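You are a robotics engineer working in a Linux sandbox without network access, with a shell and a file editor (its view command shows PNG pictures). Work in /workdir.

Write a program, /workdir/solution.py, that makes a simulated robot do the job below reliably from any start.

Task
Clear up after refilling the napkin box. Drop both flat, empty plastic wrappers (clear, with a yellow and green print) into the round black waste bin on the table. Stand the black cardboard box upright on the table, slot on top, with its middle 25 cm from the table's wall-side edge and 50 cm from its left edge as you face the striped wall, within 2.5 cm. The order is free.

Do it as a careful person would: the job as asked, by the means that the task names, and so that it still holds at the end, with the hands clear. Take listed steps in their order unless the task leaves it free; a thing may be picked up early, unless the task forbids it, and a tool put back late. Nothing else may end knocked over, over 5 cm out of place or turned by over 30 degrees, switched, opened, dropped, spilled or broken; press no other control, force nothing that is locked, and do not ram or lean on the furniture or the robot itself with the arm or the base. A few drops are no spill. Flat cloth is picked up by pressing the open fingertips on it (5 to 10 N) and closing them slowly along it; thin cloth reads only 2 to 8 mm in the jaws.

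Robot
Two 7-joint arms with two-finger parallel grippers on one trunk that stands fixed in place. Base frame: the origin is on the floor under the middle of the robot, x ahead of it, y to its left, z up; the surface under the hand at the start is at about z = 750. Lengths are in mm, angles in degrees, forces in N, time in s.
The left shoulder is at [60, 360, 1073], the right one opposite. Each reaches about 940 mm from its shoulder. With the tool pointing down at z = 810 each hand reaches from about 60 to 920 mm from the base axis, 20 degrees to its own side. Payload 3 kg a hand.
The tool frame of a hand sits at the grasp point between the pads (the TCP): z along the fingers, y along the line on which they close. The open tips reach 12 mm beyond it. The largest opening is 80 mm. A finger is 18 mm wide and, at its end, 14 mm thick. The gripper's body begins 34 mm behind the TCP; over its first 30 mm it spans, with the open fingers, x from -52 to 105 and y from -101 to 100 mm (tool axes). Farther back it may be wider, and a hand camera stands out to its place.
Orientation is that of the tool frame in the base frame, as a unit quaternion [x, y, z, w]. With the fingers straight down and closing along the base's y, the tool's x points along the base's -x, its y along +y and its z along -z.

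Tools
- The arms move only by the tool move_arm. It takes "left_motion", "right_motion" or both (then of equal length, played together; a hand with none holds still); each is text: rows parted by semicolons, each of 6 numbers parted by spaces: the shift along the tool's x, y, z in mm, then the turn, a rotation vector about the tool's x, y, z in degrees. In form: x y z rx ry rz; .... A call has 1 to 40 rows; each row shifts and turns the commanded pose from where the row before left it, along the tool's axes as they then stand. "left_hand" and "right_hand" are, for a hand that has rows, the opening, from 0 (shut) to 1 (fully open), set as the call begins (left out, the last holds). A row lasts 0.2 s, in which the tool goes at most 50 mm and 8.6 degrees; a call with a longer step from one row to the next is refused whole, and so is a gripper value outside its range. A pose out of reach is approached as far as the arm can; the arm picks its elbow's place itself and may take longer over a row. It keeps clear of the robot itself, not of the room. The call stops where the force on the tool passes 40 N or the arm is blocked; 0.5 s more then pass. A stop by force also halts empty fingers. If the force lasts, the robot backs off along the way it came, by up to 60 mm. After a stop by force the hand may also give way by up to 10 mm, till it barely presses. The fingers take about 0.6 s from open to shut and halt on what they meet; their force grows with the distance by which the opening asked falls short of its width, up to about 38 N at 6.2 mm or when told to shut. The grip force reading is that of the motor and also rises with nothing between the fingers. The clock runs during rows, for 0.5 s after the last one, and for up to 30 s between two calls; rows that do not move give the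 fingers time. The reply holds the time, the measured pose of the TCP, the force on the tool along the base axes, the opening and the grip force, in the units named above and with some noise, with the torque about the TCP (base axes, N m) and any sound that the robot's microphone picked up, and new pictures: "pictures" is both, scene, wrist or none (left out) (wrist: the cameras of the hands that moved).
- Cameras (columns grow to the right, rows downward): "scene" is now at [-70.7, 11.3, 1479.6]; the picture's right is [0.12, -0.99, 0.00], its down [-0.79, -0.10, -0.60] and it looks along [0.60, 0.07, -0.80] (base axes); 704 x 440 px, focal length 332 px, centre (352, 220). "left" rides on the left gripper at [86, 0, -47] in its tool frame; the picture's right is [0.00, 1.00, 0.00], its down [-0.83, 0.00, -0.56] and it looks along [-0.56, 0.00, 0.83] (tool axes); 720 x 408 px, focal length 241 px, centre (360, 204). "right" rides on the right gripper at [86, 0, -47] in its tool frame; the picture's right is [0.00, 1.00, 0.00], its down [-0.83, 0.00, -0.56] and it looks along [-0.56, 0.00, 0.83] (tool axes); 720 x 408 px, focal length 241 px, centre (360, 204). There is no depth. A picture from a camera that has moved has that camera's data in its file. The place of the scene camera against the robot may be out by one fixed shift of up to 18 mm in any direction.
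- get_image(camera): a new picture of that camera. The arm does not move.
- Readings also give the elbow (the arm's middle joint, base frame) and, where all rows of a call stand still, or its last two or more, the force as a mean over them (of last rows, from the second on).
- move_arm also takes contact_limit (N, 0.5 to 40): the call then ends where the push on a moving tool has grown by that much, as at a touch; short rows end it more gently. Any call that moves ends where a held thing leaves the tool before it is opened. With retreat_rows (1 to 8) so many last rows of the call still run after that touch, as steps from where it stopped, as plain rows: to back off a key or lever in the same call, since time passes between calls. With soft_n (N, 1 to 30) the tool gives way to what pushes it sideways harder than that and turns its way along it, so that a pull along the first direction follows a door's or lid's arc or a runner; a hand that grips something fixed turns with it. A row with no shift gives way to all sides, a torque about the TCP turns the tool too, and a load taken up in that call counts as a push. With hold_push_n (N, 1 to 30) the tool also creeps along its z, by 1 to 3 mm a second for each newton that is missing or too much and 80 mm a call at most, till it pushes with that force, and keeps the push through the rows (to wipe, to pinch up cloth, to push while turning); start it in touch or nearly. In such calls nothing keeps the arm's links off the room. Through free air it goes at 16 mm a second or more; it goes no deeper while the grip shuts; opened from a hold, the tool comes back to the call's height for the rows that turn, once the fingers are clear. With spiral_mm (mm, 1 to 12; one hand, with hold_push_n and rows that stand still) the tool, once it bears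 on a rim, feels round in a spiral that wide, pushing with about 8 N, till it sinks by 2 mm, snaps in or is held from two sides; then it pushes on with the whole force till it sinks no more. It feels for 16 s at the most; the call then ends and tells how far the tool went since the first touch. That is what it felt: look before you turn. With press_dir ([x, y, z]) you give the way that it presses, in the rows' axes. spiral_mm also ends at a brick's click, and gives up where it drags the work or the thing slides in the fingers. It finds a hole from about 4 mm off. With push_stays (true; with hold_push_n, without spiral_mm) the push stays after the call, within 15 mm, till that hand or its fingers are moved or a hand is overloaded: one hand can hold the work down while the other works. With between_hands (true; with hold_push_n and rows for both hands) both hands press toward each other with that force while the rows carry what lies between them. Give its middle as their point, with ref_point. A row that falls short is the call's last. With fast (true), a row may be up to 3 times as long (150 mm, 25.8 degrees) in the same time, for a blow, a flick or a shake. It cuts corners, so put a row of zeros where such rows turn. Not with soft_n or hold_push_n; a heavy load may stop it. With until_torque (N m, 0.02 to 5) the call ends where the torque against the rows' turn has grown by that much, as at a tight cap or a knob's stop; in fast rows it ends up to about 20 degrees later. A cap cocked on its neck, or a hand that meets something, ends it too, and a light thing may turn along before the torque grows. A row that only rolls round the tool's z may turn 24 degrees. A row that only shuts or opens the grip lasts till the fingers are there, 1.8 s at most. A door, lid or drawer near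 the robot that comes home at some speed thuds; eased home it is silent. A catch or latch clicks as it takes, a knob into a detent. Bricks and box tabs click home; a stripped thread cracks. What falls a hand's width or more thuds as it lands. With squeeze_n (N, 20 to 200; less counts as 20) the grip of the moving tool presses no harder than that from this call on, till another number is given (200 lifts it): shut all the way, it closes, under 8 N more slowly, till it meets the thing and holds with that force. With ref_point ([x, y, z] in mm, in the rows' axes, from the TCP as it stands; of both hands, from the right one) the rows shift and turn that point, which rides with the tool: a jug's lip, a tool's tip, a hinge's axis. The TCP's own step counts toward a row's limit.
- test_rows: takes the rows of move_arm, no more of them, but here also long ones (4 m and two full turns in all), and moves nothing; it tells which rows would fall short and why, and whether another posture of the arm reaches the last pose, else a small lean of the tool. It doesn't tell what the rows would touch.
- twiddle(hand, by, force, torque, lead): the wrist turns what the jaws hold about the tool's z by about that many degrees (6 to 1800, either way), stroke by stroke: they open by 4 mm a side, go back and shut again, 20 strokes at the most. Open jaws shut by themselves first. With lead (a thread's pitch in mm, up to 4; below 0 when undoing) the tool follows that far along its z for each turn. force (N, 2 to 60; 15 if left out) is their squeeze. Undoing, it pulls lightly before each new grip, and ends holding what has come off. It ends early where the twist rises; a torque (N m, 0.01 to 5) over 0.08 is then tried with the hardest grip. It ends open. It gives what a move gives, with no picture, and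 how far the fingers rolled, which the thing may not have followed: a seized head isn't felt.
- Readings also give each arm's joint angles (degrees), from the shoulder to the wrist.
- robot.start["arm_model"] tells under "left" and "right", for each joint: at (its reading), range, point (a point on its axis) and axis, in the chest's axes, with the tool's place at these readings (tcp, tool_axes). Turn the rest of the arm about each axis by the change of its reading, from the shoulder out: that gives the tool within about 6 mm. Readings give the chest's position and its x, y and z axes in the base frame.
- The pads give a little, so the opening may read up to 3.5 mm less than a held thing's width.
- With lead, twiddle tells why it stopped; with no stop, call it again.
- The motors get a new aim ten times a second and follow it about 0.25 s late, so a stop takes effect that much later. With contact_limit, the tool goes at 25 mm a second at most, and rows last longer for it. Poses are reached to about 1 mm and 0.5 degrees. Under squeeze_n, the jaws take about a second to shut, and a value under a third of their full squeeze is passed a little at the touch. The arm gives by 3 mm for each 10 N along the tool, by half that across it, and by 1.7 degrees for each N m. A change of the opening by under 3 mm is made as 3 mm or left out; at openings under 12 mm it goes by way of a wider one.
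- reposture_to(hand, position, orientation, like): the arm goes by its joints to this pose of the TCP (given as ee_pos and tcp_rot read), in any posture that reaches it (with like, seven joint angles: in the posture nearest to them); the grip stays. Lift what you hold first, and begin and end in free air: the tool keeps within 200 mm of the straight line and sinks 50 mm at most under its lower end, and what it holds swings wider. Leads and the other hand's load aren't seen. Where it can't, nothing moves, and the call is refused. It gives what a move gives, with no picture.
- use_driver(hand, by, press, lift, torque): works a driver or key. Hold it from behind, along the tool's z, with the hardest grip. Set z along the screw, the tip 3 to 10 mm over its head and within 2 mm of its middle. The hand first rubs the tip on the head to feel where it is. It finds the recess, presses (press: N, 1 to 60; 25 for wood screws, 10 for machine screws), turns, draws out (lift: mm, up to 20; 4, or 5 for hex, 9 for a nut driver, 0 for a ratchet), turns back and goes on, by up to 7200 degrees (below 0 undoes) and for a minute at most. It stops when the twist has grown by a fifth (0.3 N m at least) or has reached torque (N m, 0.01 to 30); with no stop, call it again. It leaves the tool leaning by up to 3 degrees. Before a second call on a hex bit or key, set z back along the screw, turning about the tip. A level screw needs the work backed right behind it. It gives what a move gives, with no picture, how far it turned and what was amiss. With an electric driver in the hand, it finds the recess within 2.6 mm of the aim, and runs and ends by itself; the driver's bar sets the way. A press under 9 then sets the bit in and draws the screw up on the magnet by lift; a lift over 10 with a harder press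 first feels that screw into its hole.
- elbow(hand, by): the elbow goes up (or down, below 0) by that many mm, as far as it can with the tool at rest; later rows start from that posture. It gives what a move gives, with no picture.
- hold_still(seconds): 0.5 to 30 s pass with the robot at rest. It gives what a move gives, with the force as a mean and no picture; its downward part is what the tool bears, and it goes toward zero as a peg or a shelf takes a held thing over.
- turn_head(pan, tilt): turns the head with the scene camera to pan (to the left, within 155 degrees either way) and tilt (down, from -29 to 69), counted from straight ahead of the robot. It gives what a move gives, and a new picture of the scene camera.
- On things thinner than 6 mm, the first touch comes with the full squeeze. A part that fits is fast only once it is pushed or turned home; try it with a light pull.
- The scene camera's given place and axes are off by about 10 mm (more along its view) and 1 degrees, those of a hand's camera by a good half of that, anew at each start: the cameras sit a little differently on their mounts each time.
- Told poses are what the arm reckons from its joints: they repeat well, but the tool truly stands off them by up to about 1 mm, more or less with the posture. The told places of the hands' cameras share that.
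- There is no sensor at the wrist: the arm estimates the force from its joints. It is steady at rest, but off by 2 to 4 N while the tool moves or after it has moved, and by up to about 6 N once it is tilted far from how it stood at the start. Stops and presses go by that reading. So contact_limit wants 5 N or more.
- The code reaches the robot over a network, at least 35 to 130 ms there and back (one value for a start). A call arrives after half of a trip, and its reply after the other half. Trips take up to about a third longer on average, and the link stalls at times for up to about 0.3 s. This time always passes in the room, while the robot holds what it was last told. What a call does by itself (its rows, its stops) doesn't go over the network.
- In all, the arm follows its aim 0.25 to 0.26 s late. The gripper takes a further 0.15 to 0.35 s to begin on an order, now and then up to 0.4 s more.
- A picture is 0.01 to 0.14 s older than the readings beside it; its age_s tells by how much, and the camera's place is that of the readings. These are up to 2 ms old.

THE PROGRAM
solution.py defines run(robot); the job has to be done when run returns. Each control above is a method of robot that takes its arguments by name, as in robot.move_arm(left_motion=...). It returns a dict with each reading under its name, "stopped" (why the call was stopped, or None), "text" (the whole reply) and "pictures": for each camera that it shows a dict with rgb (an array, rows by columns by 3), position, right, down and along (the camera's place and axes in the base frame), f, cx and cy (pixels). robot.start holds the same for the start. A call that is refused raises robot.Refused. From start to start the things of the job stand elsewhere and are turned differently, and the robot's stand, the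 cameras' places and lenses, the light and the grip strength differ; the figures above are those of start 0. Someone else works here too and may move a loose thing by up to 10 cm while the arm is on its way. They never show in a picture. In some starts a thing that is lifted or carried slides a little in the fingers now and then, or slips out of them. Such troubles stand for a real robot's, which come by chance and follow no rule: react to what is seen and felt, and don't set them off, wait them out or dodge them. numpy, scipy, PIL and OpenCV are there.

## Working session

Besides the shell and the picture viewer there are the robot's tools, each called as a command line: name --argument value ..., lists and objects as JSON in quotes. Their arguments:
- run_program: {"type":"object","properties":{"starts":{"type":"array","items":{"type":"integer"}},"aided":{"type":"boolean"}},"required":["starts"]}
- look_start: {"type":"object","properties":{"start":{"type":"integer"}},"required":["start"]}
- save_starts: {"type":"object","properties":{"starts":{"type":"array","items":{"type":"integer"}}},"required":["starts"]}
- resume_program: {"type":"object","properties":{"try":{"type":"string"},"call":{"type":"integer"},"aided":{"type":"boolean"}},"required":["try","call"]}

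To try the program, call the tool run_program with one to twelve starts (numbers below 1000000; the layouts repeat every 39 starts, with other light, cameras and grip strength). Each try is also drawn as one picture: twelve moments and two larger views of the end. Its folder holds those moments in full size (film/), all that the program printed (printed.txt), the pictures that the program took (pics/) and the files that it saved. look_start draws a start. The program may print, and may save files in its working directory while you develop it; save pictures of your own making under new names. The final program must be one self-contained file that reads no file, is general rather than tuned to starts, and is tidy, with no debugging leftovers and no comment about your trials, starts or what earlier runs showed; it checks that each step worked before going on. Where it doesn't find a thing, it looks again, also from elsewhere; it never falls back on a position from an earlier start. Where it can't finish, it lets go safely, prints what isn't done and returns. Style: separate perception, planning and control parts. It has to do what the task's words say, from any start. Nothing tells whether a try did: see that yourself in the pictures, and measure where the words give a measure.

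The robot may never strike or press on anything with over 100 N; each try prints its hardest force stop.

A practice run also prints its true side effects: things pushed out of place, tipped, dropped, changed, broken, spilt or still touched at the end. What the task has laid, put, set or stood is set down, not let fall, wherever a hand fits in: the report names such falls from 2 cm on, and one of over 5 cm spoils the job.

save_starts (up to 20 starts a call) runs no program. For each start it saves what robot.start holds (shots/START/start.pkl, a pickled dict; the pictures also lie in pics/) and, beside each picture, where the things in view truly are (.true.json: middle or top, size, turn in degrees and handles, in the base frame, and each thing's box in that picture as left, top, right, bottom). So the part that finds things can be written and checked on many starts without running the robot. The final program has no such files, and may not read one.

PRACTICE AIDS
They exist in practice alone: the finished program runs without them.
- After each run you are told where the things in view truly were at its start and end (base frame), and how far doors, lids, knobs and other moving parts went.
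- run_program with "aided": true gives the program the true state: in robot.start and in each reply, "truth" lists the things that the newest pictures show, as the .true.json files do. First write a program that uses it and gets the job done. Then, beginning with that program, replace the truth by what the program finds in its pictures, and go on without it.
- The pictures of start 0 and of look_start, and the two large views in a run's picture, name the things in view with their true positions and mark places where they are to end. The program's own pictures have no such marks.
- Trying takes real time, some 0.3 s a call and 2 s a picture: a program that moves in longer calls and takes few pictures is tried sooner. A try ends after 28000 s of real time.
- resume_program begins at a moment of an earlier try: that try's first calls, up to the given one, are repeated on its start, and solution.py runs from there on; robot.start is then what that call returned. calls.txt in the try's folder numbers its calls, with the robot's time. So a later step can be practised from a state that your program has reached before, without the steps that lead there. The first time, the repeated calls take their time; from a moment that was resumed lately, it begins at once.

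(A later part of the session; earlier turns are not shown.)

```bash
cd /workdir && cat src/5_job.py dev/tail.py dev/build.sh dev/lib.py
```

```text
# ======================================================================================
# The job
# ======================================================================================

class Job:
    WRAPPERS = 2
    ROUNDS = 12
    AIM = 10.0  # the box is set again while it is farther than this from its place
    HEAD_POSES = ((5.0, 50.0), (25.0, 55.0), (-20.0, 50.0), (0.0, 65.0))
    SURVEY_POSES = (Pose.down((500.0, 30.0, 1270.0), -10.0, -22.0), Pose.down((600.0, 400.0, 1230.0), 0.0, -22.0))
    SEARCH_POSES = (Pose.down((720.0, 330.0, 1150.0), 0.0, -10.0), Pose.down((400.0, 500.0, 1230.0), 0.0, -30.0),
                    Pose.down((400.0, 100.0, 1230.0), -30.0, -30.0), Pose.down((640.0, 0.0, 1200.0), -30.0, -5.0))

    def __init__(self, robot):
        self.body = Body(robot)
        self.layout = Layout()
        self.table_views = []
        self.calibrated = False
        self.watch_offset = np.zeros(2)
        self.dropped = 0
        self.missed_pinches = 0
        self.box_moves = 0

    # ---- looking

    def first_look(self):
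        """Finds the bin with the head's camera and takes the right hand aside."""
        view = self.body.view("scene", self.body.robot.start)
        bin_xy = find_bin(view)
        for pan, tilt in self.HEAD_POSES:
            if bin_xy is None:
                bin_xy = find_bin(self.body.turn_head(pan, tilt))
        if bin_xy is None:
            raise Trouble("the waste bin was not found")
        self.layout.bin = bin_xy
        self.body.travel("right", watch_pose(bin_xy), opening=FULL_OPENING)

    def look_from(self, pose):
        self.body.travel("left", pose, opening=FULL_OPENING, within=40.0)
        return self.body.view("left")

    def survey(self):
        """Renews the layout from the left hand's views, with further ones while something is missing."""
        views = [self.look_from(pose) for pose in self.SURVEY_POSES]
        watch = self.body.view("right")
        for pose in self.SEARCH_POSES + (None,):
            self.read_layout(views, watch)
            layout = self.layout
            missing = [name for name in ("table", "box") if getattr(layout, name) is None]
            if pose is None or not missing and len(layout.wrappers) + self.dropped >= self.WRAPPERS:
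                break
            views.append(self.look_from(pose))
        if missing:
            raise Trouble(f"the {missing[0]} was not found")
        if not self.calibrated:
            self.calibrate(views)
            self.read_layout(views, watch)

    def read_layout(self, views, watch):
        layout = self.layout
        tables = [table for table in map(find_table, views[1:]) if table is not None]
        if tables:
            layout.table = tables[0]
        watched = first(find_bin(watch, layout.bin, 180.0), lambda: find_bin(watch))
        seen = find_bin(views[0], layout.bin if watched is None else watched, 180.0 if watched is None else 40.0)
        if seen is not None and watched is not None:
            self.watch_offset = seen - watched
        layout.bin = first(seen, lambda: watched, lambda: layout.bin)
        layout.box = self.box_in(views)
        if layout.table is None:
            return
        layout.flowers = first(*(lambda view=view: find_flowers(view, layout.table) for view in views), lambda: layout.flowers)
        found = [(distance(view.position, wrapper.xy) - wrapper.area / 20.0, wrapper)
                 for view in views + [watch] for wrapper in find_wrappers(view, layout.table, layout.bin)]
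        wrappers = []
        for _, wrapper in sorted(found, key=lambda item: item[0]):
            if all(distance(wrapper.print_xy, other.print_xy) > 80.0 for other in wrappers):
                wrappers.append(wrapper)
        layout.wrappers = tuple(wrappers)

    def box_in(self, views):
        """The box, from the view that is the most nearly over it."""
        known = self.layout.box
        if known is not None:
            for view in sorted(views, key=lambda view: distance(view.position, known.xy)):
                box = first(find_box(view, known.xy, 30.0, [known.yaw]), lambda: find_box(view, known.xy, 150.0))
                if box is not None:
                    return box
        return first(*(lambda view=view: find_box(view) for view in views))

    def calibrate(self, views):
        """Learns how the left camera sits from views of the box with the hand turned both ways."""
        mount = self.body.mounts["left"]
        for attempt in range(3):
            target = at_height(self.layout.box.xy, BOX_TOP)
            views = views + [self.look_from(viewpoint("left", target, 330.0, bearing("left", target) + turn))
                             for turn in (55.0, -55.0)]
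            self.layout.box = box = first(self.box_in(views[-1:]), lambda: self.layout.box)
            views = [view for view in views if find_box(view, box.xy, 24.0, [box.yaw]) is not None]
            if len(views) >= 3:
                mount.error = fit_mount(views, box)
                places = [refine_box(view, box)[0].xy for view in views]
                if np.ptp(places, axis=0).max() < 4.0 and (np.abs(mount.error) < [20, 20, 20, 2.5, 2.5, 2.5]).all():
                    break
            mount.error = np.zeros(6)
            views = [self.look_from(viewpoint("left", at_height(box.xy, BOX_TOP), 430.0, bearing("left", box.xy)))]
        self.calibrated = True

    def watch_bin(self):
        """Renews the bin's place from the right hand's camera."""
        seen = find_bin(self.body.view("right"), self.layout.bin - self.watch_offset, 150.0)
        if seen is not None:
            self.layout.bin = seen + self.watch_offset

    def height_in_bin(self):
        """Looks into the bin with the right hand: how high the topmost wrapper lies, or None."""
        target, views = at_height(self.layout.bin, BIN_TOP), []
        for side in (-45.0, 45.0):
            self.body.travel("right", viewpoint("right", target + [0.0, side, 0.0], 260.0, 0.0), within=40.0)
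            views.append(self.body.view("right"))
        self.body.travel("right", watch_pose(self.layout.bin))
        return print_in_bin(views, self.layout.bin)

    # ---- the box

    def box_error(self):
        return distance(self.layout.box.xy, self.layout.table.goal)

    def hover_over_box(self):
        """Brings the fingers over their places at the box, following it if it has been moved."""
        body, layout = self.body, self.layout
        grip, route = plan_box_move(layout)
        for _ in range(4):
            body.travel("left", grip.pose(layout.box).raised(HOVER), opening=GRIP_OPENING)
            expected = layout.box
            box = find_box(body.view("left"), expected.xy, 20.0, [expected.yaw])
            if box is not None and abs(wrapped(box.yaw - expected.yaw)) < 8.0:
                layout.box = box
                return grip, [box.xy] + route[1:]
            target = at_height(expected.xy, BOX_TOP)
            layout.box = self.box_in([self.look_from(viewpoint("left", target, 380.0, bearing("left", target)))])
            if layout.box is None:
                raise Trouble("the box is no longer where it was")
            self.watch_bin()
            grip, route = plan_box_move(layout)
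        raise Trouble("the box could not be approached")

    def move_box(self):
        body, layout = self.body, self.layout
        self.box_moves += 1
        grip, route = self.hover_over_box()
        pose = grip.pose(layout.box)
        body.reach("left", pose.raised(24.0), within=2.5)
        if body.feel("left", pose) and body.pose("left").position[2] > pose.position[2] + 3.0:
            raise Trouble("a finger did not go into the slot")
        body.grip("left", 0.0, rows=6, squeeze_n=24.0)
        try:
            if abs(body.gap("left") - GRIP_WIDTH) > 8.0:
                raise Trouble("the jaws did not close on the box")
            body.reach("left", pose.raised(CARRY_LIFT), stride=5.0)
            stops = [pose.raised(CARRY_LIFT).at(pose.position[:2] + xy - route[0]) for xy in route[1:]]
            body.reach("left", *stops, stride=20.0, within=2.0)
            if abs(body.gap("left") - GRIP_WIDTH) > 8.0:
                raise Trouble("the box slipped out of the jaws")
        finally:
            self.set_box_down(pose)

    def set_box_down(self, gripped):
        body = self.body
        here = body.pose("left")
        self.layout.box = Box(self.layout.box.xy + (here.position - gripped.position)[:2], self.layout.box.yaw)
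        if body.gap("left") > 10.0:
            body.feel("left", here.at(z=gripped.position[2] - 2.0), stride=2.0)
        else:
            body.move("left", here.raised(20.0), stride=10.0)
        body.grip("left", GRIP_OPENING, squeeze_n=200.0)
        body.move("left", body.pose("left").raised(40.0), stride=10.0)

    # ---- the wrappers

    def hover_over_wrapper(self, wrapper):
        """Brings the open fingers over the wrapper, following it if it has been moved."""
        body, layout = self.body, self.layout
        for _ in range(4):
            pose = plan_pinch(wrapper, layout, self.missed_pinches)
            body.travel("left", pose.raised(150.0), opening=FULL_OPENING)
            seen = find_wrappers(body.view("left"), layout.table, layout.bin)
            again = min(seen, key=lambda other: distance(other.xy, wrapper.xy), default=None)
            if again is None or distance(again.xy, wrapper.xy) > 160.0:
                raise Trouble("a wrapper is no longer where it was")
            if distance(again.xy, wrapper.xy) < 20.0:
                return pose, again
            wrapper = again
        raise Trouble("a wrapper could not be approached")

    def pinch(self, pose):
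        """Presses the fingertips on the film, draws up a fold in short steps and lifts it."""
        body = self.body
        body.reach("left", pose.raised(40.0), pose.raised(28.0), within=3.0)
        if not body.feel("left", pose.raised(-8.0), stride=3.0):
            raise Trouble("the fingers did not touch the table")
        push = 5.0 + min(self.missed_pinches, 3)
        for opening in np.arange(FULL_OPENING, -1.0, -10.0):
            if body.grip("left", opening, rows=3 if opening == FULL_OPENING else 1, hold_push_n=push):
                break
        caught = body.feel("left", body.pose("left").raised(20.0), force=10.0)
        if caught or not self.holds_film():
            self.missed_pinches += 1
            raise Trouble("the fingers did not get hold of a wrapper")

    def holds_film(self):
        return 0.7 < self.body.gap("left") < 12.0

    def carry(self, *poses, **options):
        self.body.reach("left", *poses, **options)
        if not self.holds_film():
            raise Trouble("a wrapper slipped out of the jaws")

    def bin_wrapper(self, wrapper):
        body, layout = self.body, self.layout
        pose, wrapper = self.hover_over_wrapper(wrapper)
        self.pinch(pose)
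        held = 0.8 * pose.rotation.inv().apply(at_height(wrapper.xy - pose.position[:2], 0.0))
        self.carry(body.pose("left").raised(80.0), stride=20.0)
        self.carry(pose.at(z=TRAVEL_Z), stride=36.0)
        self.watch_bin()
        for _ in range(3):
            aimed = layout.bin
            release = plan_release(aimed, held)
            self.carry(over(release), stride=36.0, within=40.0)
            self.watch_bin()
            if distance(layout.bin, aimed) < 15.0:
                break
        self.carry(release.raised(45.0), stride=20.0, within=5.0)
        body.feel("left", release)
        body.grip("left", FULL_OPENING, rows=6)
        body.reach("left", release.raised(45.0), over(release), stride=20.0, within=40.0)
        self.dropped += 1

    def push_into_bin(self):
        release = plan_release(self.layout.bin, np.zeros(3))
        self.body.travel("left", over(release), opening=0.0, within=40.0)
        self.body.reach("left", release.raised(70.0), stride=20.0)
        self.body.feel("left", release)
        self.body.reach("left", release.raised(45.0), over(release), stride=20.0, within=40.0)

    # ---- the whole

    def next_step(self):
        """What to do next, or None when all is done."""
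        layout = self.layout
        blocking = [wrapper for wrapper in layout.wrappers if in_the_way(wrapper, layout.box, layout.table.goal)]
        aim = self.AIM if self.box_moves < 3 else PLACE_TOLERANCE - 7.0
        if self.box_error() > aim and not blocking:
            return self.move_box
        if layout.wrappers:
            return lambda: self.bin_wrapper((blocking or layout.wrappers)[0])
        return None

    def do(self):
        self.first_look()
        checked = 0
        for _ in range(self.ROUNDS):
            try:
                self.survey()
                if self.dropped > checked:
                    height = self.height_in_bin()
                    if height is not None and height > BIN_TOP - 50.0:
                        self.push_into_bin()
                        continue
                    checked = self.dropped
                step = self.next_step()
                if step is None:
                    return
                step()
            except Trouble as trouble:
                print("Trouble:", trouble)
                self.let_go()

    def let_go(self):
        self.body.grip("left", FULL_OPENING if self.body.gap("left") < 20.0 else None)


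def first(*options):
    """The first of the options that is not None; those that are functions are called in turn."""
    for option in options:
        value = option() if callable(option) else option
        if value is not None:
            return value
    return None


def run(robot):
    Job(robot).do()


# ---------------- development hooks ----------------
import time as _time, pickle as _pickle
def _log(*a):
    with open('log.txt','a') as f: print(*a,file=f)
np.set_printoptions(precision=1,suppress=True,linewidth=250)
_truth={}
class _Spy:
    def __init__(s,r): s._r=r; s.start=r.start; s.Refused=r.Refused; s.n=0; s.note(r.start)
    def note(s,rep):
        for t in rep.get('truth') or []:
            old=_truth.get(t['name'])
            if old and 'centre' in t and 'napkin'!=t['name'][-6:] and np.linalg.norm(np.subtract(old['centre'],t['centre']))>3: _log('      TRUTH',t['name'],t['centre'],t.get('yaw',''),t.get('tilt',''),t.get('foot_top_z',t.get('top_z','')))
            if not old or 'centre' not in t or np.linalg.norm(np.subtract(old['centre'],t['centre']))>3: _truth[t['name']]=t
    def __getattr__(s,name):
        f=getattr(s._r,name)
        def call(**kw):
            s.n+=1; rep=f(**kw)
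            h='right' if 'right_motion' in kw else 'left'
            o={k:v for k,v in kw.items() if 'motion' not in k}
            if name=='move_arm':
                st=rep['stopped']
                _log(f"  {s.n} t{rep['t']} {h}",rep[h+'_ee_pos'],'F',rep[h+'_ft_force'],'gap',rep[h+'_finger_gap'],'q46',rep[h+'_joint angles'][3:6],o,(st or '')[:110],[l for l in rep['text'].split('\n') if 'sound' in l or 'heard' in l or 'short' in l or 'reach' in l] or '')
            else: _log(f"  {s.n} {name}",o)
            s.note(rep); return rep
        return call
def _wrap(cls,name,after=None):
    f=getattr(cls,name)
    def g(self,*a,**k):
        _log('>',name); t=_time.process_time()
        try: r=f(self,*a,**k)
        except Trouble as e: _log('!',name,e); raise
        _log('<',name,'cpu %.1f'%(_time.process_time()-t),after(self,r) if after else ''); return r
    setattr(cls,name,g)
def _lay(j,r):
    L=j.layout
    return f"goal {L.table and L.table.goal} yaw {L.table and round(L.table.yaw,2)} box {L.box and (L.box.xy,round(float(L.box.yaw),1))} bin {L.bin} off {j.watch_offset} fl {L.flowers} wr {[(w.xy,int(w.area)) for w in L.wrappers]}".replace('array','')
_wrap(Job,'survey',_lay); _wrap(Job,'calibrate',lambda j,r:np.round(j.body.mounts['left'].error,2).tolist())
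_wrap(Job,'hover_over_box',lambda j,r:(r,j.layout.box)); _wrap(Job,'move_box'); _wrap(Job,'pinch'); _wrap(Job,'bin_wrapper'); _wrap(Job,'push_into_bin')
_wrap(Job,'hover_over_wrapper',lambda j,r:r[1]); _wrap(Job,'watch_bin',lambda j,r:j.layout.bin); _wrap(Job,'height_in_bin',lambda j,r:r)
_run=run
def run(robot):
    _run(_Spy(robot))
#!/bin/bash
cd /workdir
if [ "$1" = final ]; then cat src/*.py > solution.py; else cat src/*.py dev/tail.py $1 > solution.py; fi
python3 -c "import ast;ast.parse(open('solution.py').read())"
import sys,os
sys.path.insert(0,'/workdir/dev')
import types
_m=types.ModuleType('sol'); sys.modules['sol']=_m
src=''.join(open('/workdir/src/'+f).read() for f in sorted(os.listdir('/workdir/src')) if f.endswith('.py'))
open('/tmp/sol_all.py','w').write(src)
exec(compile(src,'/tmp/sol_all.py','exec'),_m.__dict__)
globals().update({k:v for k,v in _m.__dict__.items() if not k.startswith('__')})
S=_m
from ortho import start,truth,loadpic
from sheet import sheet
np.set_printoptions(precision=1,suppress=True,linewidth=200)
```

```bash
cd /workdir && dev/build.sh && ls runs
```

```text
003_start0
004_start1
004_start2
004_start3
004_start4
004_start5
004_start6
005_start10
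005_start11
005_start12
005_start7
005_start8
005_start9
```

run_program --starts '[0]' --aided true

```text
start 0: the program ran to its end; ended at 157 s after 111 calls; force stops 0; side effects: napkin box broken; spare wrapper is still touched; picture: runs/006_start0/film.png
truly, at the start (base frame, mm): spare 12-napkin pack wrapper middle [361.0, 429.0, 753.0]; waste bin middle [491.0, -196.0, 883.0], turned 4.0 degrees; 36-napkin pack wrapper middle [591.0, 440.0, 759.0]; slotted cardboard box middle [325.0, 66.0, 791.0], turned 0.0 degrees; table top [700.0, 70.0, 750.0], turned -90.0 degrees
truly, at the end (base frame, mm): spare 12-napkin pack wrapper middle [360.0, 429.0, 758.0]; waste bin middle [491.0, -196.0, 883.0], turned 4.0 degrees; 36-napkin pack wrapper middle [591.0, 440.0, 759.0]; slotted cardboard box middle [696.0, 189.0, 791.0], turned 0.0 degrees; table top [700.0, 70.0, 750.0], turned -90.0 degrees; box end flap middle [601.0, 189.0, 791.0], turned to 6.8 degrees (shut 0.0, open 90.0); tuck tab middle [605.0, 189.0, 829.0], turned to 1.4 degrees (shut 0.0, open 80.0)
truly, parts that move: box end flap turns from 0 (shut) to 90 (open) degrees: 0 at the start, 0 to 6.8 on the way, 6.8 at the end; tuck tab turns from 0 (shut) to 80 (open) degrees: 3.1 at the start, 1.4 to 3.9 on the way, 1.4 at the end
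Trouble: the box could not be approached
Trouble: the box could not be approached
Trouble: the fingers did not get hold of a wrapper
Trouble: the left hand did not get to its place (stopped in row 3 (left hand): the arm was blocked; the commanded pose is now the measured one)
Trouble: the left hand did not get to its place (stopped in row 3 (left hand): the arm was blocked; the commanded pose is now the measured one)
Trouble: the left hand did not get to its place (stopped in row 3 (left hand): the arm was blocked; the commanded pose is now the measured one)
Trouble: the left hand did not get to its place (stopped in row 3 (left hand): the arm was blocked; the commanded pose is now the measured one)
Trouble: the left hand did not get to its place (stopped in row 3 (left hand): the arm was blocked; the commanded pose is now the measured one)
Trouble: the left hand did not get to its place (stopped in row 3 (left hand): the arm was blocked; the commanded pose is now the measured one)
Trouble: the left hand did not get to its place (stopped in row 3 (left hand): the arm was blocked; the commanded pose is now the measured one)
Trouble: the left hand did not get to its place (stopped in row 3 (left hand): the arm was blocked; the commanded pose is now the measured one)
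```

```bash
cd /workdir && cut -c1-260 runs/006_start0/log.txt | head -150
```

```text
  1 t3.0 right [478.9, -552.6, 1305.2] F [0.2, 0.6, 0.1] gap 80.1 q46 [98.8, -1.0, 96.9] {'right_hand': 1.0}  
> survey
  2 t5.1 left [500.6, 30.3, 1271.0] F [1.1, -0.8, 0.3] gap 80.1 q46 [64.1, 5.6, 118.7] {'left_hand': 1.0}  
  3 get_image {'camera': 'left'}
  4 t7.6 left [599.9, 400.5, 1228.6] F [-0.2, 0.1, 0.7] gap 80.1 q46 [74.3, -1.2, 113.8] {'left_hand': 1.0}  
  5 get_image {'camera': 'left'}
  6 get_image {'camera': 'right'}
> calibrate
  7 t15.9 left [346.2, 70.5, 1094.6] F [0.3, -0.2, 1.2] gap 80.1 q46 [133.8, 17.9, 77.8] {'left_hand': 1.0}  
  8 get_image {'camera': 'left'}
  9 t20.1 left [309.1, 38.4, 1093.4] F [0.6, 0.0, 0.1] gap 80.1 q46 [134.6, -4.0, 74.7] {'left_hand': 1.0}  
  10 get_image {'camera': 'left'}
< calibrate cpu 2.2 [1.84, 6.74, 14.9, 0.95, -0.56, 0.57]
< survey cpu 9.0 goal [702.3 189. ] yaw 0.04 box (([320. ,  67.3]), -0.8) bin [ 496. -204.] off [-1. -5.] fl [765.1  14.5] wr [(([584.1, 440.6]), 12080), (([359.4, 382.3]), 14692)]
> move_box
> hover_over_box
  11 t27.8 left [305.3, 107.0, 888.0] F [0.5, -0.5, -1.0] gap 66.0 q46 [164.2, 17.5, 28.3] {'left_hand': 0.81875}  
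  12 get_image {'camera': 'left'}
< hover_over_box cpu 0.3 ((BoxGrip(side=1, shift=-15.0, lean=0.0), [array([330.6,  70. ]), array([474.7, 242.5]), array([702.3, 189. ])]), Box(xy=array([330.6,  70. ]), yaw=np.float64(-0.5447357117682543)))
  13 t28.9 left [316.0, 110.0, 852.5] F [0.8, -0.5, -0.1] gap 66.0 q46 [163.9, 8.5, 19.2] {}  
  14 t30.9 left [317.1, 110.7, 827.5] F [1.1, -0.8, 1.9] gap 66.0 q46 [163.5, -5.1, 14.3] {'contact_limit': 5.0}  
  15 t33.6 left [317.0, 110.7, 827.5] F [1.3, -1.2, -0.3] gap 42.0 q46 [163.3, -6.1, 14.7] {'squeeze_n': 24.0, 'left_hand': 0.0}  ['heard: crack']
      TRUTH tuck tab [241.0, 70.0, 829.0]   
      TRUTH box end flap [234.0, 70.0, 792.0]   
  16 t35.3 left [315.6, 110.9, 842.4] F [1.2, -0.8, -0.4] gap 41.0 q46 [163.9, 2.8, 17.3] {}  
      TRUTH slotted cardboard box [324.0, 70.0, 806.0] 0.0 0 [764.0, 848.0]
      TRUTH tuck tab [239.0, 70.0, 844.0]   
      TRUTH box end flap [232.0, 70.0, 806.0]   
  17 t40.7 left [687.8, 228.1, 840.1] F [1.1, -2.0, 0.3] gap 41.0 q46 [106.1, -15.3, 40.7] {}  
      TRUTH slotted cardboard box [697.0, 187.0, 804.0] 0.0 0 [762.0, 846.0]
      TRUTH tuck tab [608.0, 188.0, 842.0]   
      TRUTH box end flap [603.0, 188.0, 803.0]   
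  18 t41.5 left [687.9, 229.5, 842.0] F [1.0, 0.1, -0.5] gap 41.0 q46 [106.0, -14.6, 41.2] {}  
      TRUTH box end flap [602.0, 189.0, 806.0]   
  19 t43.9 left [687.9, 230.4, 827.5] F [0.8, 0.2, 0.6] gap 41.0 q46 [105.8, -15.2, 39.8] {'contact_limit': 5.0} stopped in row 8 (left hand): the force on the tool changed by as much as was asked; the commanded pose now li 
      TRUTH slotted cardboard box [696.0, 189.0, 792.0] 0.0 0 [750.0, 833.0]
      TRUTH tuck tab [606.0, 190.0, 830.0]   
      TRUTH box end flap [602.0, 190.0, 792.0]   
  20 t45.5 left [687.9, 230.4, 827.5] F [0.6, 0.2, 0.5] gap 66.0 q46 [105.8, -15.2, 39.8] {'squeeze_n': 200.0, 'left_hand': 0.81875}  
  21 t46.9 left [687.7, 230.0, 867.3] F [2.1, -0.3, 0.4] gap 66.0 q46 [106.3, -13.4, 43.6] {}  
< move_box cpu 0.3 
> survey
  22 t50.2 left [499.7, 28.7, 1269.7] F [-0.2, 0.3, 1.4] gap 79.9 q46 [64.5, 1.7, 118.1] {'left_hand': 1.0}  
  23 get_image {'camera': 'left'}
  24 t52.7 left [599.5, 401.1, 1229.3] F [0.5, -0.8, 0.7] gap 79.9 q46 [74.4, -3.5, 113.9] {'left_hand': 1.0}  
  25 get_image {'camera': 'left'}
  26 get_image {'camera': 'right'}
< survey cpu 1.4 goal [704.5 190.8] yaw 0.38 box (([688.5, 198.4]), 1.1) bin [ 495. -202.] off [ 0. -4.] fl [764.6  14.7] wr [(([361.4, 383.5]), 15348), (([584. , 440.9]), 12648)]
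> move_box
> hover_over_box
  27 t57.0 left [687.3, 239.0, 887.4] F [1.6, 0.1, 0.8] gap 66.0 q46 [106.7, -12.5, 45.6] {'left_hand': 0.81875}  
  28 get_image {'camera': 'left'}
  29 t59.4 left [683.6, 201.3, 1151.1] F [1.5, 0.0, 0.5] gap 79.9 q46 [72.6, -8.4, 94.2] {'left_hand': 1.0}  
  30 get_image {'camera': 'left'}
> watch_bin
  31 get_image {'camera': 'right'}
< watch_bin cpu 0.1 [ 496. -202.]
  32 t62.2 left [691.5, 231.5, 887.1] F [1.0, -0.6, -1.2] gap 66.0 q46 [105.7, -12.4, 45.4] {'left_hand': 0.81875}  
  33 get_image {'camera': 'left'}
  34 t65.4 left [688.3, 193.9, 1151.3] F [-0.2, -0.1, 0.5] gap 79.9 q46 [69.7, -9.2, 95.4] {'left_hand': 1.0}  
  35 get_image {'camera': 'left'}
> watch_bin
  36 get_image {'camera': 'right'}
< watch_bin cpu 0.1 [ 495. -202.]
  37 t68.2 left [690.6, 233.9, 887.9] F [2.1, -0.7, 0.2] gap 66.0 q46 [105.7, -13.0, 46.0] {'left_hand': 0.81875}  
  38 get_image {'camera': 'left'}
  39 t71.5 left [688.1, 195.6, 1150.8] F [0.6, -0.6, 0.8] gap 79.9 q46 [70.6, -8.9, 94.7] {'left_hand': 1.0}  
  40 get_image {'camera': 'left'}
> watch_bin
  41 get_image {'camera': 'right'}
< watch_bin cpu 0.1 [ 496. -202.]
  42 t74.2 left [691.7, 234.3, 888.3] F [0.9, -0.7, 0.2] gap 66.0 q46 [105.5, -13.5, 45.9] {'left_hand': 0.81875}  
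  43 get_image {'camera': 'left'}
  44 t76.8 left [689.4, 193.3, 1150.0] F [2.0, 0.1, 0.5] gap 79.9 q46 [69.6, -9.4, 95.4] {'left_hand': 1.0}  
  45 get_image {'camera': 'left'}
> watch_bin
  46 get_image {'camera': 'right'}
< watch_bin cpu 0.1 [ 495. -202.]
! hover_over_box the box could not be approached
! move_box the box could not be approached
  47 t78.4 left [689.4, 193.7, 1150.0] F [2.2, 0.2, 0.3] gap 79.9 q46 [69.5, -9.4, 95.5] {}  
> survey
  48 t80.6 left [499.7, 30.7, 1269.5] F [0.0, -0.3, 1.0] gap 79.9 q46 [64.9, 2.1, 118.1] {'left_hand': 1.0}  
  49 get_image {'camera': 'left'}
  50 t83.9 left [599.9, 398.7, 1230.2] F [0.1, 0.4, 0.7] gap 79.9 q46 [73.8, -4.6, 114.4] {'left_hand': 1.0}  
  51 get_image {'camera': 'left'}
  52 get_image {'camera': 'right'}
< survey cpu 1.3 goal [701.3 187. ] yaw 0.35 box (([687. , 196.2]), 1.1) bin [ 496. -202.] off [ 1. -4.] fl [764.8  14.1] wr [(([359.4, 390.9]), 18468), (([582.2, 438. ]), 12596)]
> move_box
> hover_over_box
  53 t88.7 left [672.6, 235.9, 888.3] F [0.5, -1.6, 0.0] gap 66.0 q46 [110.5, -12.4, 43.5] {'left_hand': 0.81875}  
  54 get_image {'camera': 'left'}
  55 t91.3 left [683.0, 196.9, 1149.9] F [-0.5, -0.3, -0.6] gap 79.9 q46 [72.6, -8.9, 94.2] {'left_hand': 1.0}  
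  56 get_image {'camera': 'left'}
> watch_bin
  57 get_image {'camera': 'right'}
< watch_bin cpu 0.1 [ 496. -202.]
  58 t93.9 left [676.8, 233.8, 888.1] F [0.9, -0.6, -0.6] gap 66.0 q46 [109.0, -12.6, 44.6] {'left_hand': 0.81875}  
  59 get_image {'camera': 'left'}
  60 t96.5 left [687.0, 192.8, 1151.2] F [1.7, 0.1, 0.9] gap 79.9 q46 [70.6, -9.5, 94.9] {'left_hand': 1.0}  
  61 get_image {'camera': 'left'}
> watch_bin
  62 get_image {'camera': 'right'}
< watch_bin cpu 0.1 [ 497. -202.]
  63 t99.1 left [676.9, 235.4, 887.8] F [0.9, -0.4, 1.6] gap 66.0 q46 [109.2, -13.3, 44.3] {'left_hand': 0.81875}  
  64 get_image {'camera': 'left'}
  65 t101.8 left [688.3, 194.3, 1150.8] F [0.5, -0.8, 1.5] gap 79.9 q46 [70.5, -9.3, 94.9] {'left_hand': 1.0}  
  66 get_image {'camera': 'left'}
> watch_bin
  67 get_image {'camera': 'right'}
< watch_bin cpu 0.1 [ 496. -202.]
  68 t104.4 left [676.6, 233.2, 888.1] F [1.1, -0.7, 0.5] gap 66.0 q46 [109.2, -13.1, 44.4] {'left_hand': 0.81875}  
  69 get_image {'camera': 'left'}
  70 t107.1 left [687.8, 194.6, 1150.3] F [0.5, -0.3, 1.0] gap 79.9 q46 [70.5, -9.5, 94.9] {'left_hand': 1.0}  
  71 get_image {'camera': 'left'}
> watch_bin
  72 get_image {'camera': 'right'}
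< watch_bin cpu 0.1 [ 497. -202.]
! hover_over_box the box could not be approached
! move_box the box could not be approached
  73 t108.7 left [687.7, 194.6, 1150.3] F [0.4, -0.2, 1.1] gap 79.9 q46 [70.5, -9.5, 94.9] {}  
> survey
  74 t110.6 left [500.1, 29.8, 1269.6] F [0.2, 0.8, 0.7] gap 79.9 q46 [64.5, 1.9, 118.2] {'left_hand': 1.0}  
  75 get_image {'camera': 'left'}
  76 t113.1 left [598.9, 399.9, 1230.1] F [0.4, -0.5, 1.5] gap 79.9 q46 [74.3, -3.3, 114.0] {'left_hand': 1.0}  
  77 get_image {'camera': 'left'}
  78 get_image {'camera': 'right'}
< survey cpu 1.4 goal [700.7 188.2] yaw -0.06 box (([686.8, 196.7]), 1.1) bin [ 495. -204.] off [-1. -6.] fl [765.5  13.7] wr [(([360.1, 383.9]), 15960), (([582.7, 439.3]), 12672)]
> bin_wrapper
> hover_over_wrapper
  79 t117.6 left [360.5, 386.2, 911.1] F [1.2, -0.2, 2.1] gap 79.9 q46 [159.2, 4.1, 55.7] {'left_hand': 1.0}  
  80 get_image {'camera': 'left'}
  81 t121.0 left [359.0, 430.7, 912.6] F [0.3, -0.1, 2.3] gap 79.9 q46 [158.0, 2.9, 56.1] {'left_hand': 1.0}  
  82 get_image {'camera': 'left'}
< hover_over_wrapper cpu 0.8 Wrapper(xy=array([359.6, 433.1]), print_xy=array([362.4, 391.2]), area=np.float64(10464.0))
> pinch
  83 t122.8 left [359.7, 431.5, 789.9] F [1.7, -0.6, 2.7] gap 79.9 q46 [158.2, -3.0, 32.4] {}  
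  84 t125.4 left [359.1, 431.3, 765.9] F [1.7, 0.9, 2.6] gap 79.9 q46 [157.4, -5.0, 28.2] {'contact_limit': 5.0} stopped in row 10 (left hand): the force on the tool changed by as much as was asked; the commanded pose now l 
  85 t126.5 left [359.2, 431.3, 765.6] F [0.4, -0.6, 11.9] gap 79.9 q46 [157.4, -5.2, 28.1] {'hold_push_n': 5.0, 'left_hand': 1.0}  
  86 t127.9 left [359.4, 431.4, 765.6] F [0.4, 1.0, 4.6] gap 70.0 q46 [157.3, -5.6, 28.1] {'hold_push_n': 5.0, 'left_hand': 0.875}  
  87 t129.1 left [358.5, 430.0, 765.7] F [0.6, 0.5, 2.5] gap 60.0 q46 [157.5, -5.6, 28.0] {'hold_push_n': 5.0, 'left_hand': 0.75}  
      TRUTH spare 12-napkin pack wrapper [360.0, 429.0, 757.0]   779.0
  88 t130.1 left [358.6, 429.7, 765.7] F [0.8, -2.3, 10.4] gap 55.1 q46 [157.5, -5.4, 27.9] {'hold_push_n': 5.0, 'left_hand': 0.625}  
  89 t131.5 left [358.5, 429.7, 765.7] F [0.0, 0.1, 6.5] gap 52.0 q46 [157.6, -5.4, 28.0] {'hold_push_n': 5.0, 'left_hand': 0.5}  
  90 t133.1 left [358.5, 429.7, 765.7] F [0.1, 0.5, 5.9] gap 51.5 q46 [157.5, -5.4, 28.0] {'hold_push_n': 5.0, 'left_hand': 0.375}  
  91 t133.8 left [358.5, 429.7, 765.8] F [0.1, 0.5, 5.7] gap 51.3 q46 [157.5, -5.4, 28.0] {'hold_push_n': 5.0, 'left_hand': 0.25}  
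  92 t134.6 left [358.5, 429.7, 765.8] F [0.1, 0.5, 5.6] gap 51.2 q46 [157.5, -5.4, 28.0] {'hold_push_n': 5.0, 'left_hand': 0.125}  
  93 t135.4 left [358.5, 429.7, 765.8] F [0.1, 0.5, 5.5] gap 51.0 q46 [157.5, -5.4, 28.0] {'hold_push_n': 5.0, 'left_hand': 0.0}  
  94 t137.0 left [358.2, 429.5, 765.9] F [0.4, 2.9, 2.6] gap 50.3 q46 [157.6, -5.3, 28.1] {'contact_limit': 10.0}  
! pinch the fingers did not get hold of a wrapper
```

View /workdir/runs/006_start0/film.png

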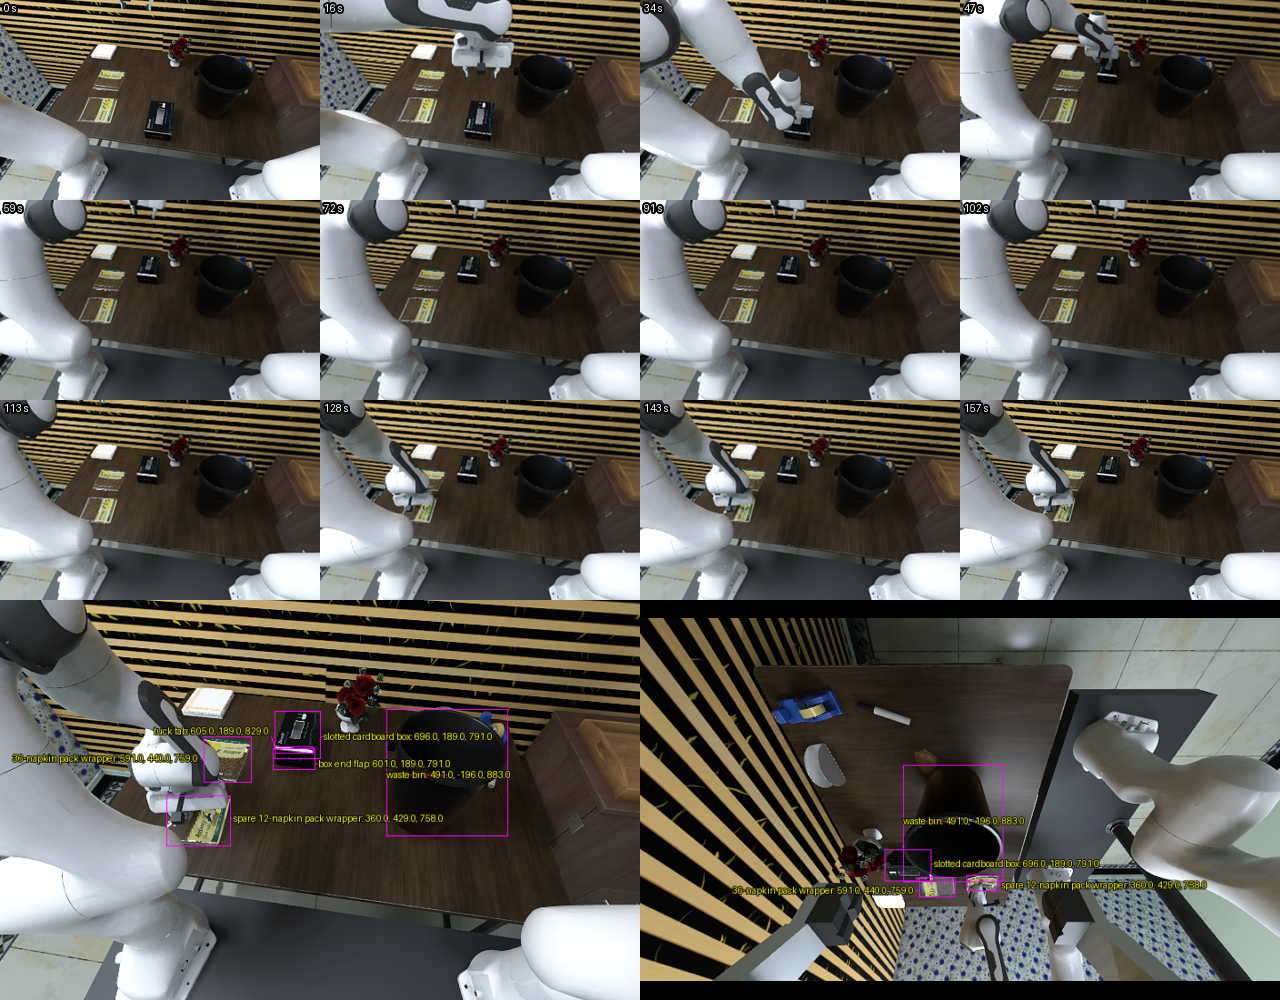

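```bash
cd /workdir && cut -c1-300 runs/006_start0/log.txt | sed -n 150,185p; cat dev/p0.py; cat dev/base.py; ls runs/006_start0 runs/006_start0/pics | head -70
```

```text
! pinch the fingers did not get hold of a wrapper
! bin_wrapper the fingers did not get hold of a wrapper
  95 t138.6 left [358.0, 429.6, 766.2] F [0.6, 4.2, 3.9] gap 48.6 q46 [157.6, -5.1, 28.2] {}  
> survey
  96 t139.7 left [357.8, 429.4, 766.2] F [0.6, 0.2, 0.6] gap 50.2 q46 [157.6, -5.1, 28.2] {'left_hand': 1.0} stopped in row 3 (left hand): the arm was blocked; the commanded pose is now the measured one 
! survey the left hand did not get to its place (stopped in row 3 (left hand): the arm was blocked; the commanded pose is now the measured one)
  97 t140.8 left [357.8, 429.4, 766.2] F [0.2, 0.3, -0.1] gap 51.9 q46 [157.6, -5.0, 28.2] {}  
> survey
  98 t142.0 left [356.9, 428.4, 766.6] F [3.5, -2.6, 1.5] gap 59.2 q46 [157.8, -4.7, 28.4] {'left_hand': 1.0} stopped in row 3 (left hand): the arm was blocked; the commanded pose is now the measured one 
! survey the left hand did not get to its place (stopped in row 3 (left hand): the arm was blocked; the commanded pose is now the measured one)
  99 t143.2 left [356.9, 428.4, 766.6] F [2.3, -1.5, 1.0] gap 59.8 q46 [157.8, -4.7, 28.4] {}  
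> survey
  100 t144.3 left [356.7, 428.2, 766.7] F [3.3, -2.2, 1.3] gap 60.9 q46 [157.8, -4.6, 28.5] {'left_hand': 1.0} stopped in row 3 (left hand): the arm was blocked; the commanded pose is now the measured one 
! survey the left hand did not get to its place (stopped in row 3 (left hand): the arm was blocked; the commanded pose is now the measured one)
  101 t145.5 left [356.7, 428.2, 766.7] F [2.3, -1.3, 1.0] gap 61.4 q46 [157.8, -4.7, 28.5] {}  
> survey
  102 t146.6 left [356.6, 428.0, 766.8] F [3.3, -2.2, 1.5] gap 62.2 q46 [157.8, -4.6, 28.5] {'left_hand': 1.0} stopped in row 3 (left hand): the arm was blocked; the commanded pose is now the measured one 
! survey the left hand did not get to its place (stopped in row 3 (left hand): the arm was blocked; the commanded pose is now the measured one)
  103 t147.8 left [356.5, 428.0, 766.8] F [2.5, -1.5, 1.1] gap 62.9 q46 [157.8, -4.6, 28.5] {}  
> survey
  104 t148.9 left [356.4, 427.5, 766.7] F [3.6, -2.4, 1.9] gap 63.9 q46 [157.9, -4.6, 28.5] {'left_hand': 1.0} stopped in row 3 (left hand): the arm was blocked; the commanded pose is now the measured one 
! survey the left hand did not get to its place (stopped in row 3 (left hand): the arm was blocked; the commanded pose is now the measured one)
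  105 t150.1 left [356.4, 427.5, 766.7] F [2.4, -1.6, 1.3] gap 64.4 q46 [157.9, -4.6, 28.5] {}  
> survey
  106 t151.2 left [356.2, 427.2, 766.8] F [3.4, -2.6, 2.1] gap 65.8 q46 [157.9, -4.5, 28.6] {'left_hand': 1.0} stopped in row 3 (left hand): the arm was blocked; the commanded pose is now the measured one 
! survey the left hand did not get to its place (stopped in row 3 (left hand): the arm was blocked; the commanded pose is now the measured one)
  107 t152.4 left [356.1, 427.1, 766.8] F [2.3, -2.4, 2.0] gap 67.0 q46 [157.9, -4.5, 28.6] {}  
> survey
  108 t153.6 left [355.9, 427.0, 767.2] F [2.4, -1.9, 1.8] gap 68.7 q46 [158.0, -4.5, 28.6] {'left_hand': 1.0} stopped in row 3 (left hand): the arm was blocked; the commanded pose is now the measured one 
! survey the left hand did not get to its place (stopped in row 3 (left hand): the arm was blocked; the commanded pose is now the measured one)
  109 t154.8 left [355.8, 426.9, 767.2] F [2.5, -2.8, 2.6] gap 70.0 q46 [158.0, -4.5, 28.7] {}  
> survey
  110 t155.9 left [355.6, 426.5, 767.3] F [3.7, -3.3, 3.3] gap 71.6 q46 [158.0, -4.5, 28.7] {'left_hand': 1.0} stopped in row 3 (left hand): the arm was blocked; the commanded pose is now the measured one 
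! survey the left hand did not get to its place (stopped in row 3 (left hand): the arm was blocked; the commanded pose is now the measured one)
  111 t157.1 left [355.6, 426.3, 767.2] F [3.0, -3.6, 3.4] gap 72.8 q46 [158.0, -4.6, 28.7] {}  
import numpy as np, cv2
from scipy import ndimage, optimize
from scipy.spatial.transform import Rotation

TABLE_Z = 750.0
BOX_HALF = np.array([89.0, 64.0])
BOX_TOP = TABLE_Z + 82.0
SLOT_HALF = np.array([45.0, 17.0])

def turn2(degrees):
    c, s = np.cos(np.radians(degrees)), np.sin(np.radians(degrees))
    return np.array([[c, -s], [s, c]])

class View:
    def __init__(self, picture):
        self.rgb = np.asarray(picture["rgb"], np.float32)
        self.position = np.asarray(picture["position"], float)
        self.axes = np.column_stack([picture[k] for k in ("right", "down", "along")]).astype(float)
        self.f = float(picture["f"])
        self.centre = np.array([picture["cx"], picture["cy"]], float) - 0.5

    def project(self, points):
        local = (np.asarray(points, float) - self.position) @ self.axes
        depth = local[..., 2:]
        return np.where(depth > 1, self.centre + self.f * local[..., :2] / np.maximum(depth, 1), -1e4)

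    def on_plane(self, pixels, z):
        pixels = np.asarray(pixels, float)
        rays = np.concatenate([(pixels - self.centre) / self.f, np.ones(pixels.shape[:-1] + (1,))], -1) @ self.axes.T
        return self.position[:2] + rays[..., :2] * (z - self.position[2]) / rays[..., 2:]

    def grain(self, point):
        return np.linalg.norm(np.asarray(point) - self.position) / self.f

    def sample(self, points, step=0):
        uv = self.project(points).astype(np.float32)
        h, w = self.rgb.shape[:2]
        seen = (uv[..., 0] >= 0) & (uv[..., 0] <= w - 1) & (uv[..., 1] >= 0) & (uv[..., 1] <= h - 1)
        source = self.rgb
        spread = step / self.grain(np.reshape(points, (-1, 3)).mean(0))
        if spread > 1.2:
            source = cv2.GaussianBlur(source, (0, 0), 0.4 * spread)
        return cv2.remap(source, uv[..., 0], uv[..., 1], cv2.INTER_LINEAR, borderMode=cv2.BORDER_REPLICATE), seen

    def plan(self, centre, half, z, step, yaw=0.0):
        xy = lattice(half, step) @ turn2(yaw).T + np.asarray(centre, float)
        rgb, seen = self.sample(np.dstack([xy, np.full(xy.shape[:2], z)]), step)
        return rgb, seen, xy

def lattice(half, step):
    n = np.round(np.broadcast_to(half, 2) / step).astype(int)
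    return np.dstack(np.meshgrid(np.arange(-n[0], n[0] + 1), np.arange(-n[1], n[1] + 1), indexing="ij")) * float(step)
import numpy as np, time
from scipy.spatial.transform import Rotation as Rot

def down(yaw=0.0, tilt=0.0, toward=0.0):
    """Tool pointing down; yaw about z; tilt leans the fingers toward the heading 'toward'."""
    R=Rot.from_euler('z',yaw,degrees=True)*Rot.from_quat([0,1,0,0])
    ax=np.array([np.sin(np.radians(toward)),-np.cos(np.radians(toward)),0])
    return Rot.from_rotvec(ax*np.radians(tilt))*R

class Bot:
    def __init__(s,robot):
        s.r=robot; s.last=robot.start; s.truth={}
        s.note(robot.start)
    def note(s,rep):
        if 'left_ee_pos' in rep: s.last=rep
        for t in rep.get('truth',[]) or []:
            s.truth[t['name']]=t
        return rep
    def pose(s,h): return np.array(s.last[h+'_ee_pos'],float),Rot.from_quat(s.last[h+'_tcp_rot'])
    def rows(s,h,way,step=45,turn=8):
        p,R=s.pose(h); out=[]
        for q,Q in way:
            q=np.array(q,float); Q=R if Q is None else Q
            rv=(R.inv()*Q).as_rotvec()
            n=max(1,int(np.ceil(max(np.linalg.norm(q-p)/step,np.degrees(np.linalg.norm(rv))/turn))))
            d=(q-p)/n
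            for i in range(n):
                out.append(np.r_[R.inv().apply(d),np.degrees(rv/n)]); R=R*Rot.from_rotvec(rv/n)
            p=q
        return out
    def play(s,h,rows,hand=None,tag='',**kw):
        kw[h+'_motion']=txt(rows)
        if hand is not None: kw[h+'_hand']=hand
        rep=s.note(s.r.move_arm(**kw))
        log(tag,'t',rep['t'],h,rep[h+'_ee_pos'],'F',rep[h+'_ft_force'],'gap',rep[h+'_finger_gap'],'g',rep[h+'_grasp_force'],'stop',rep['stopped'],'q',rep[h+'_joint angles'], {k:v for k,v in rep.items() if 'sound' in k})
        return rep
    def go(s,h,way,hand=None,step=45,turn=8,**kw):
        return s.play(h,s.rows(h,way,step,turn),hand,**kw)
def txt(rows): return '; '.join(' '.join('%.3f'%v for v in r) for r in rows)
Z=np.zeros(6)
def log(*a):
    with open('log.txt','a') as f: print(*a,file=f)
runs/006_start0:
calls.txt
film
film.png
log.txt
pics
printed.txt
solution.py

runs/006_start0/pics:
000_left.json
000_left.png
000_right.json
000_right.png
000_scene.json
000_scene.png
004_left.json
004_left.png
006_left.json
006_left.png
007_right.json
007_right.png
010_left.json
010_left.png
012_left.json
012_left.png
015_left.json
015_left.png
029_left.json
029_left.png
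032_left.json
032_left.png
033_right.json
033_right.png
035_left.json
035_left.png
038_left.json
038_left.png
039_right.json
039_right.png
041_left.json
041_left.png
044_left.json
044_left.png
045_right.json
045_right.png
047_left.json
047_left.png
050_left.json
050_left.png
051_right.json
051_right.png
053_left.json
053_left.png
056_left.json
056_left.png
057_right.json
057_right.png
060_left.json
060_left.png
063_left.json
063_left.png
064_right.json
064_right.png
066_left.json
066_left.png
069_left.json
069_left.png
070_right.json
070_right.png
```

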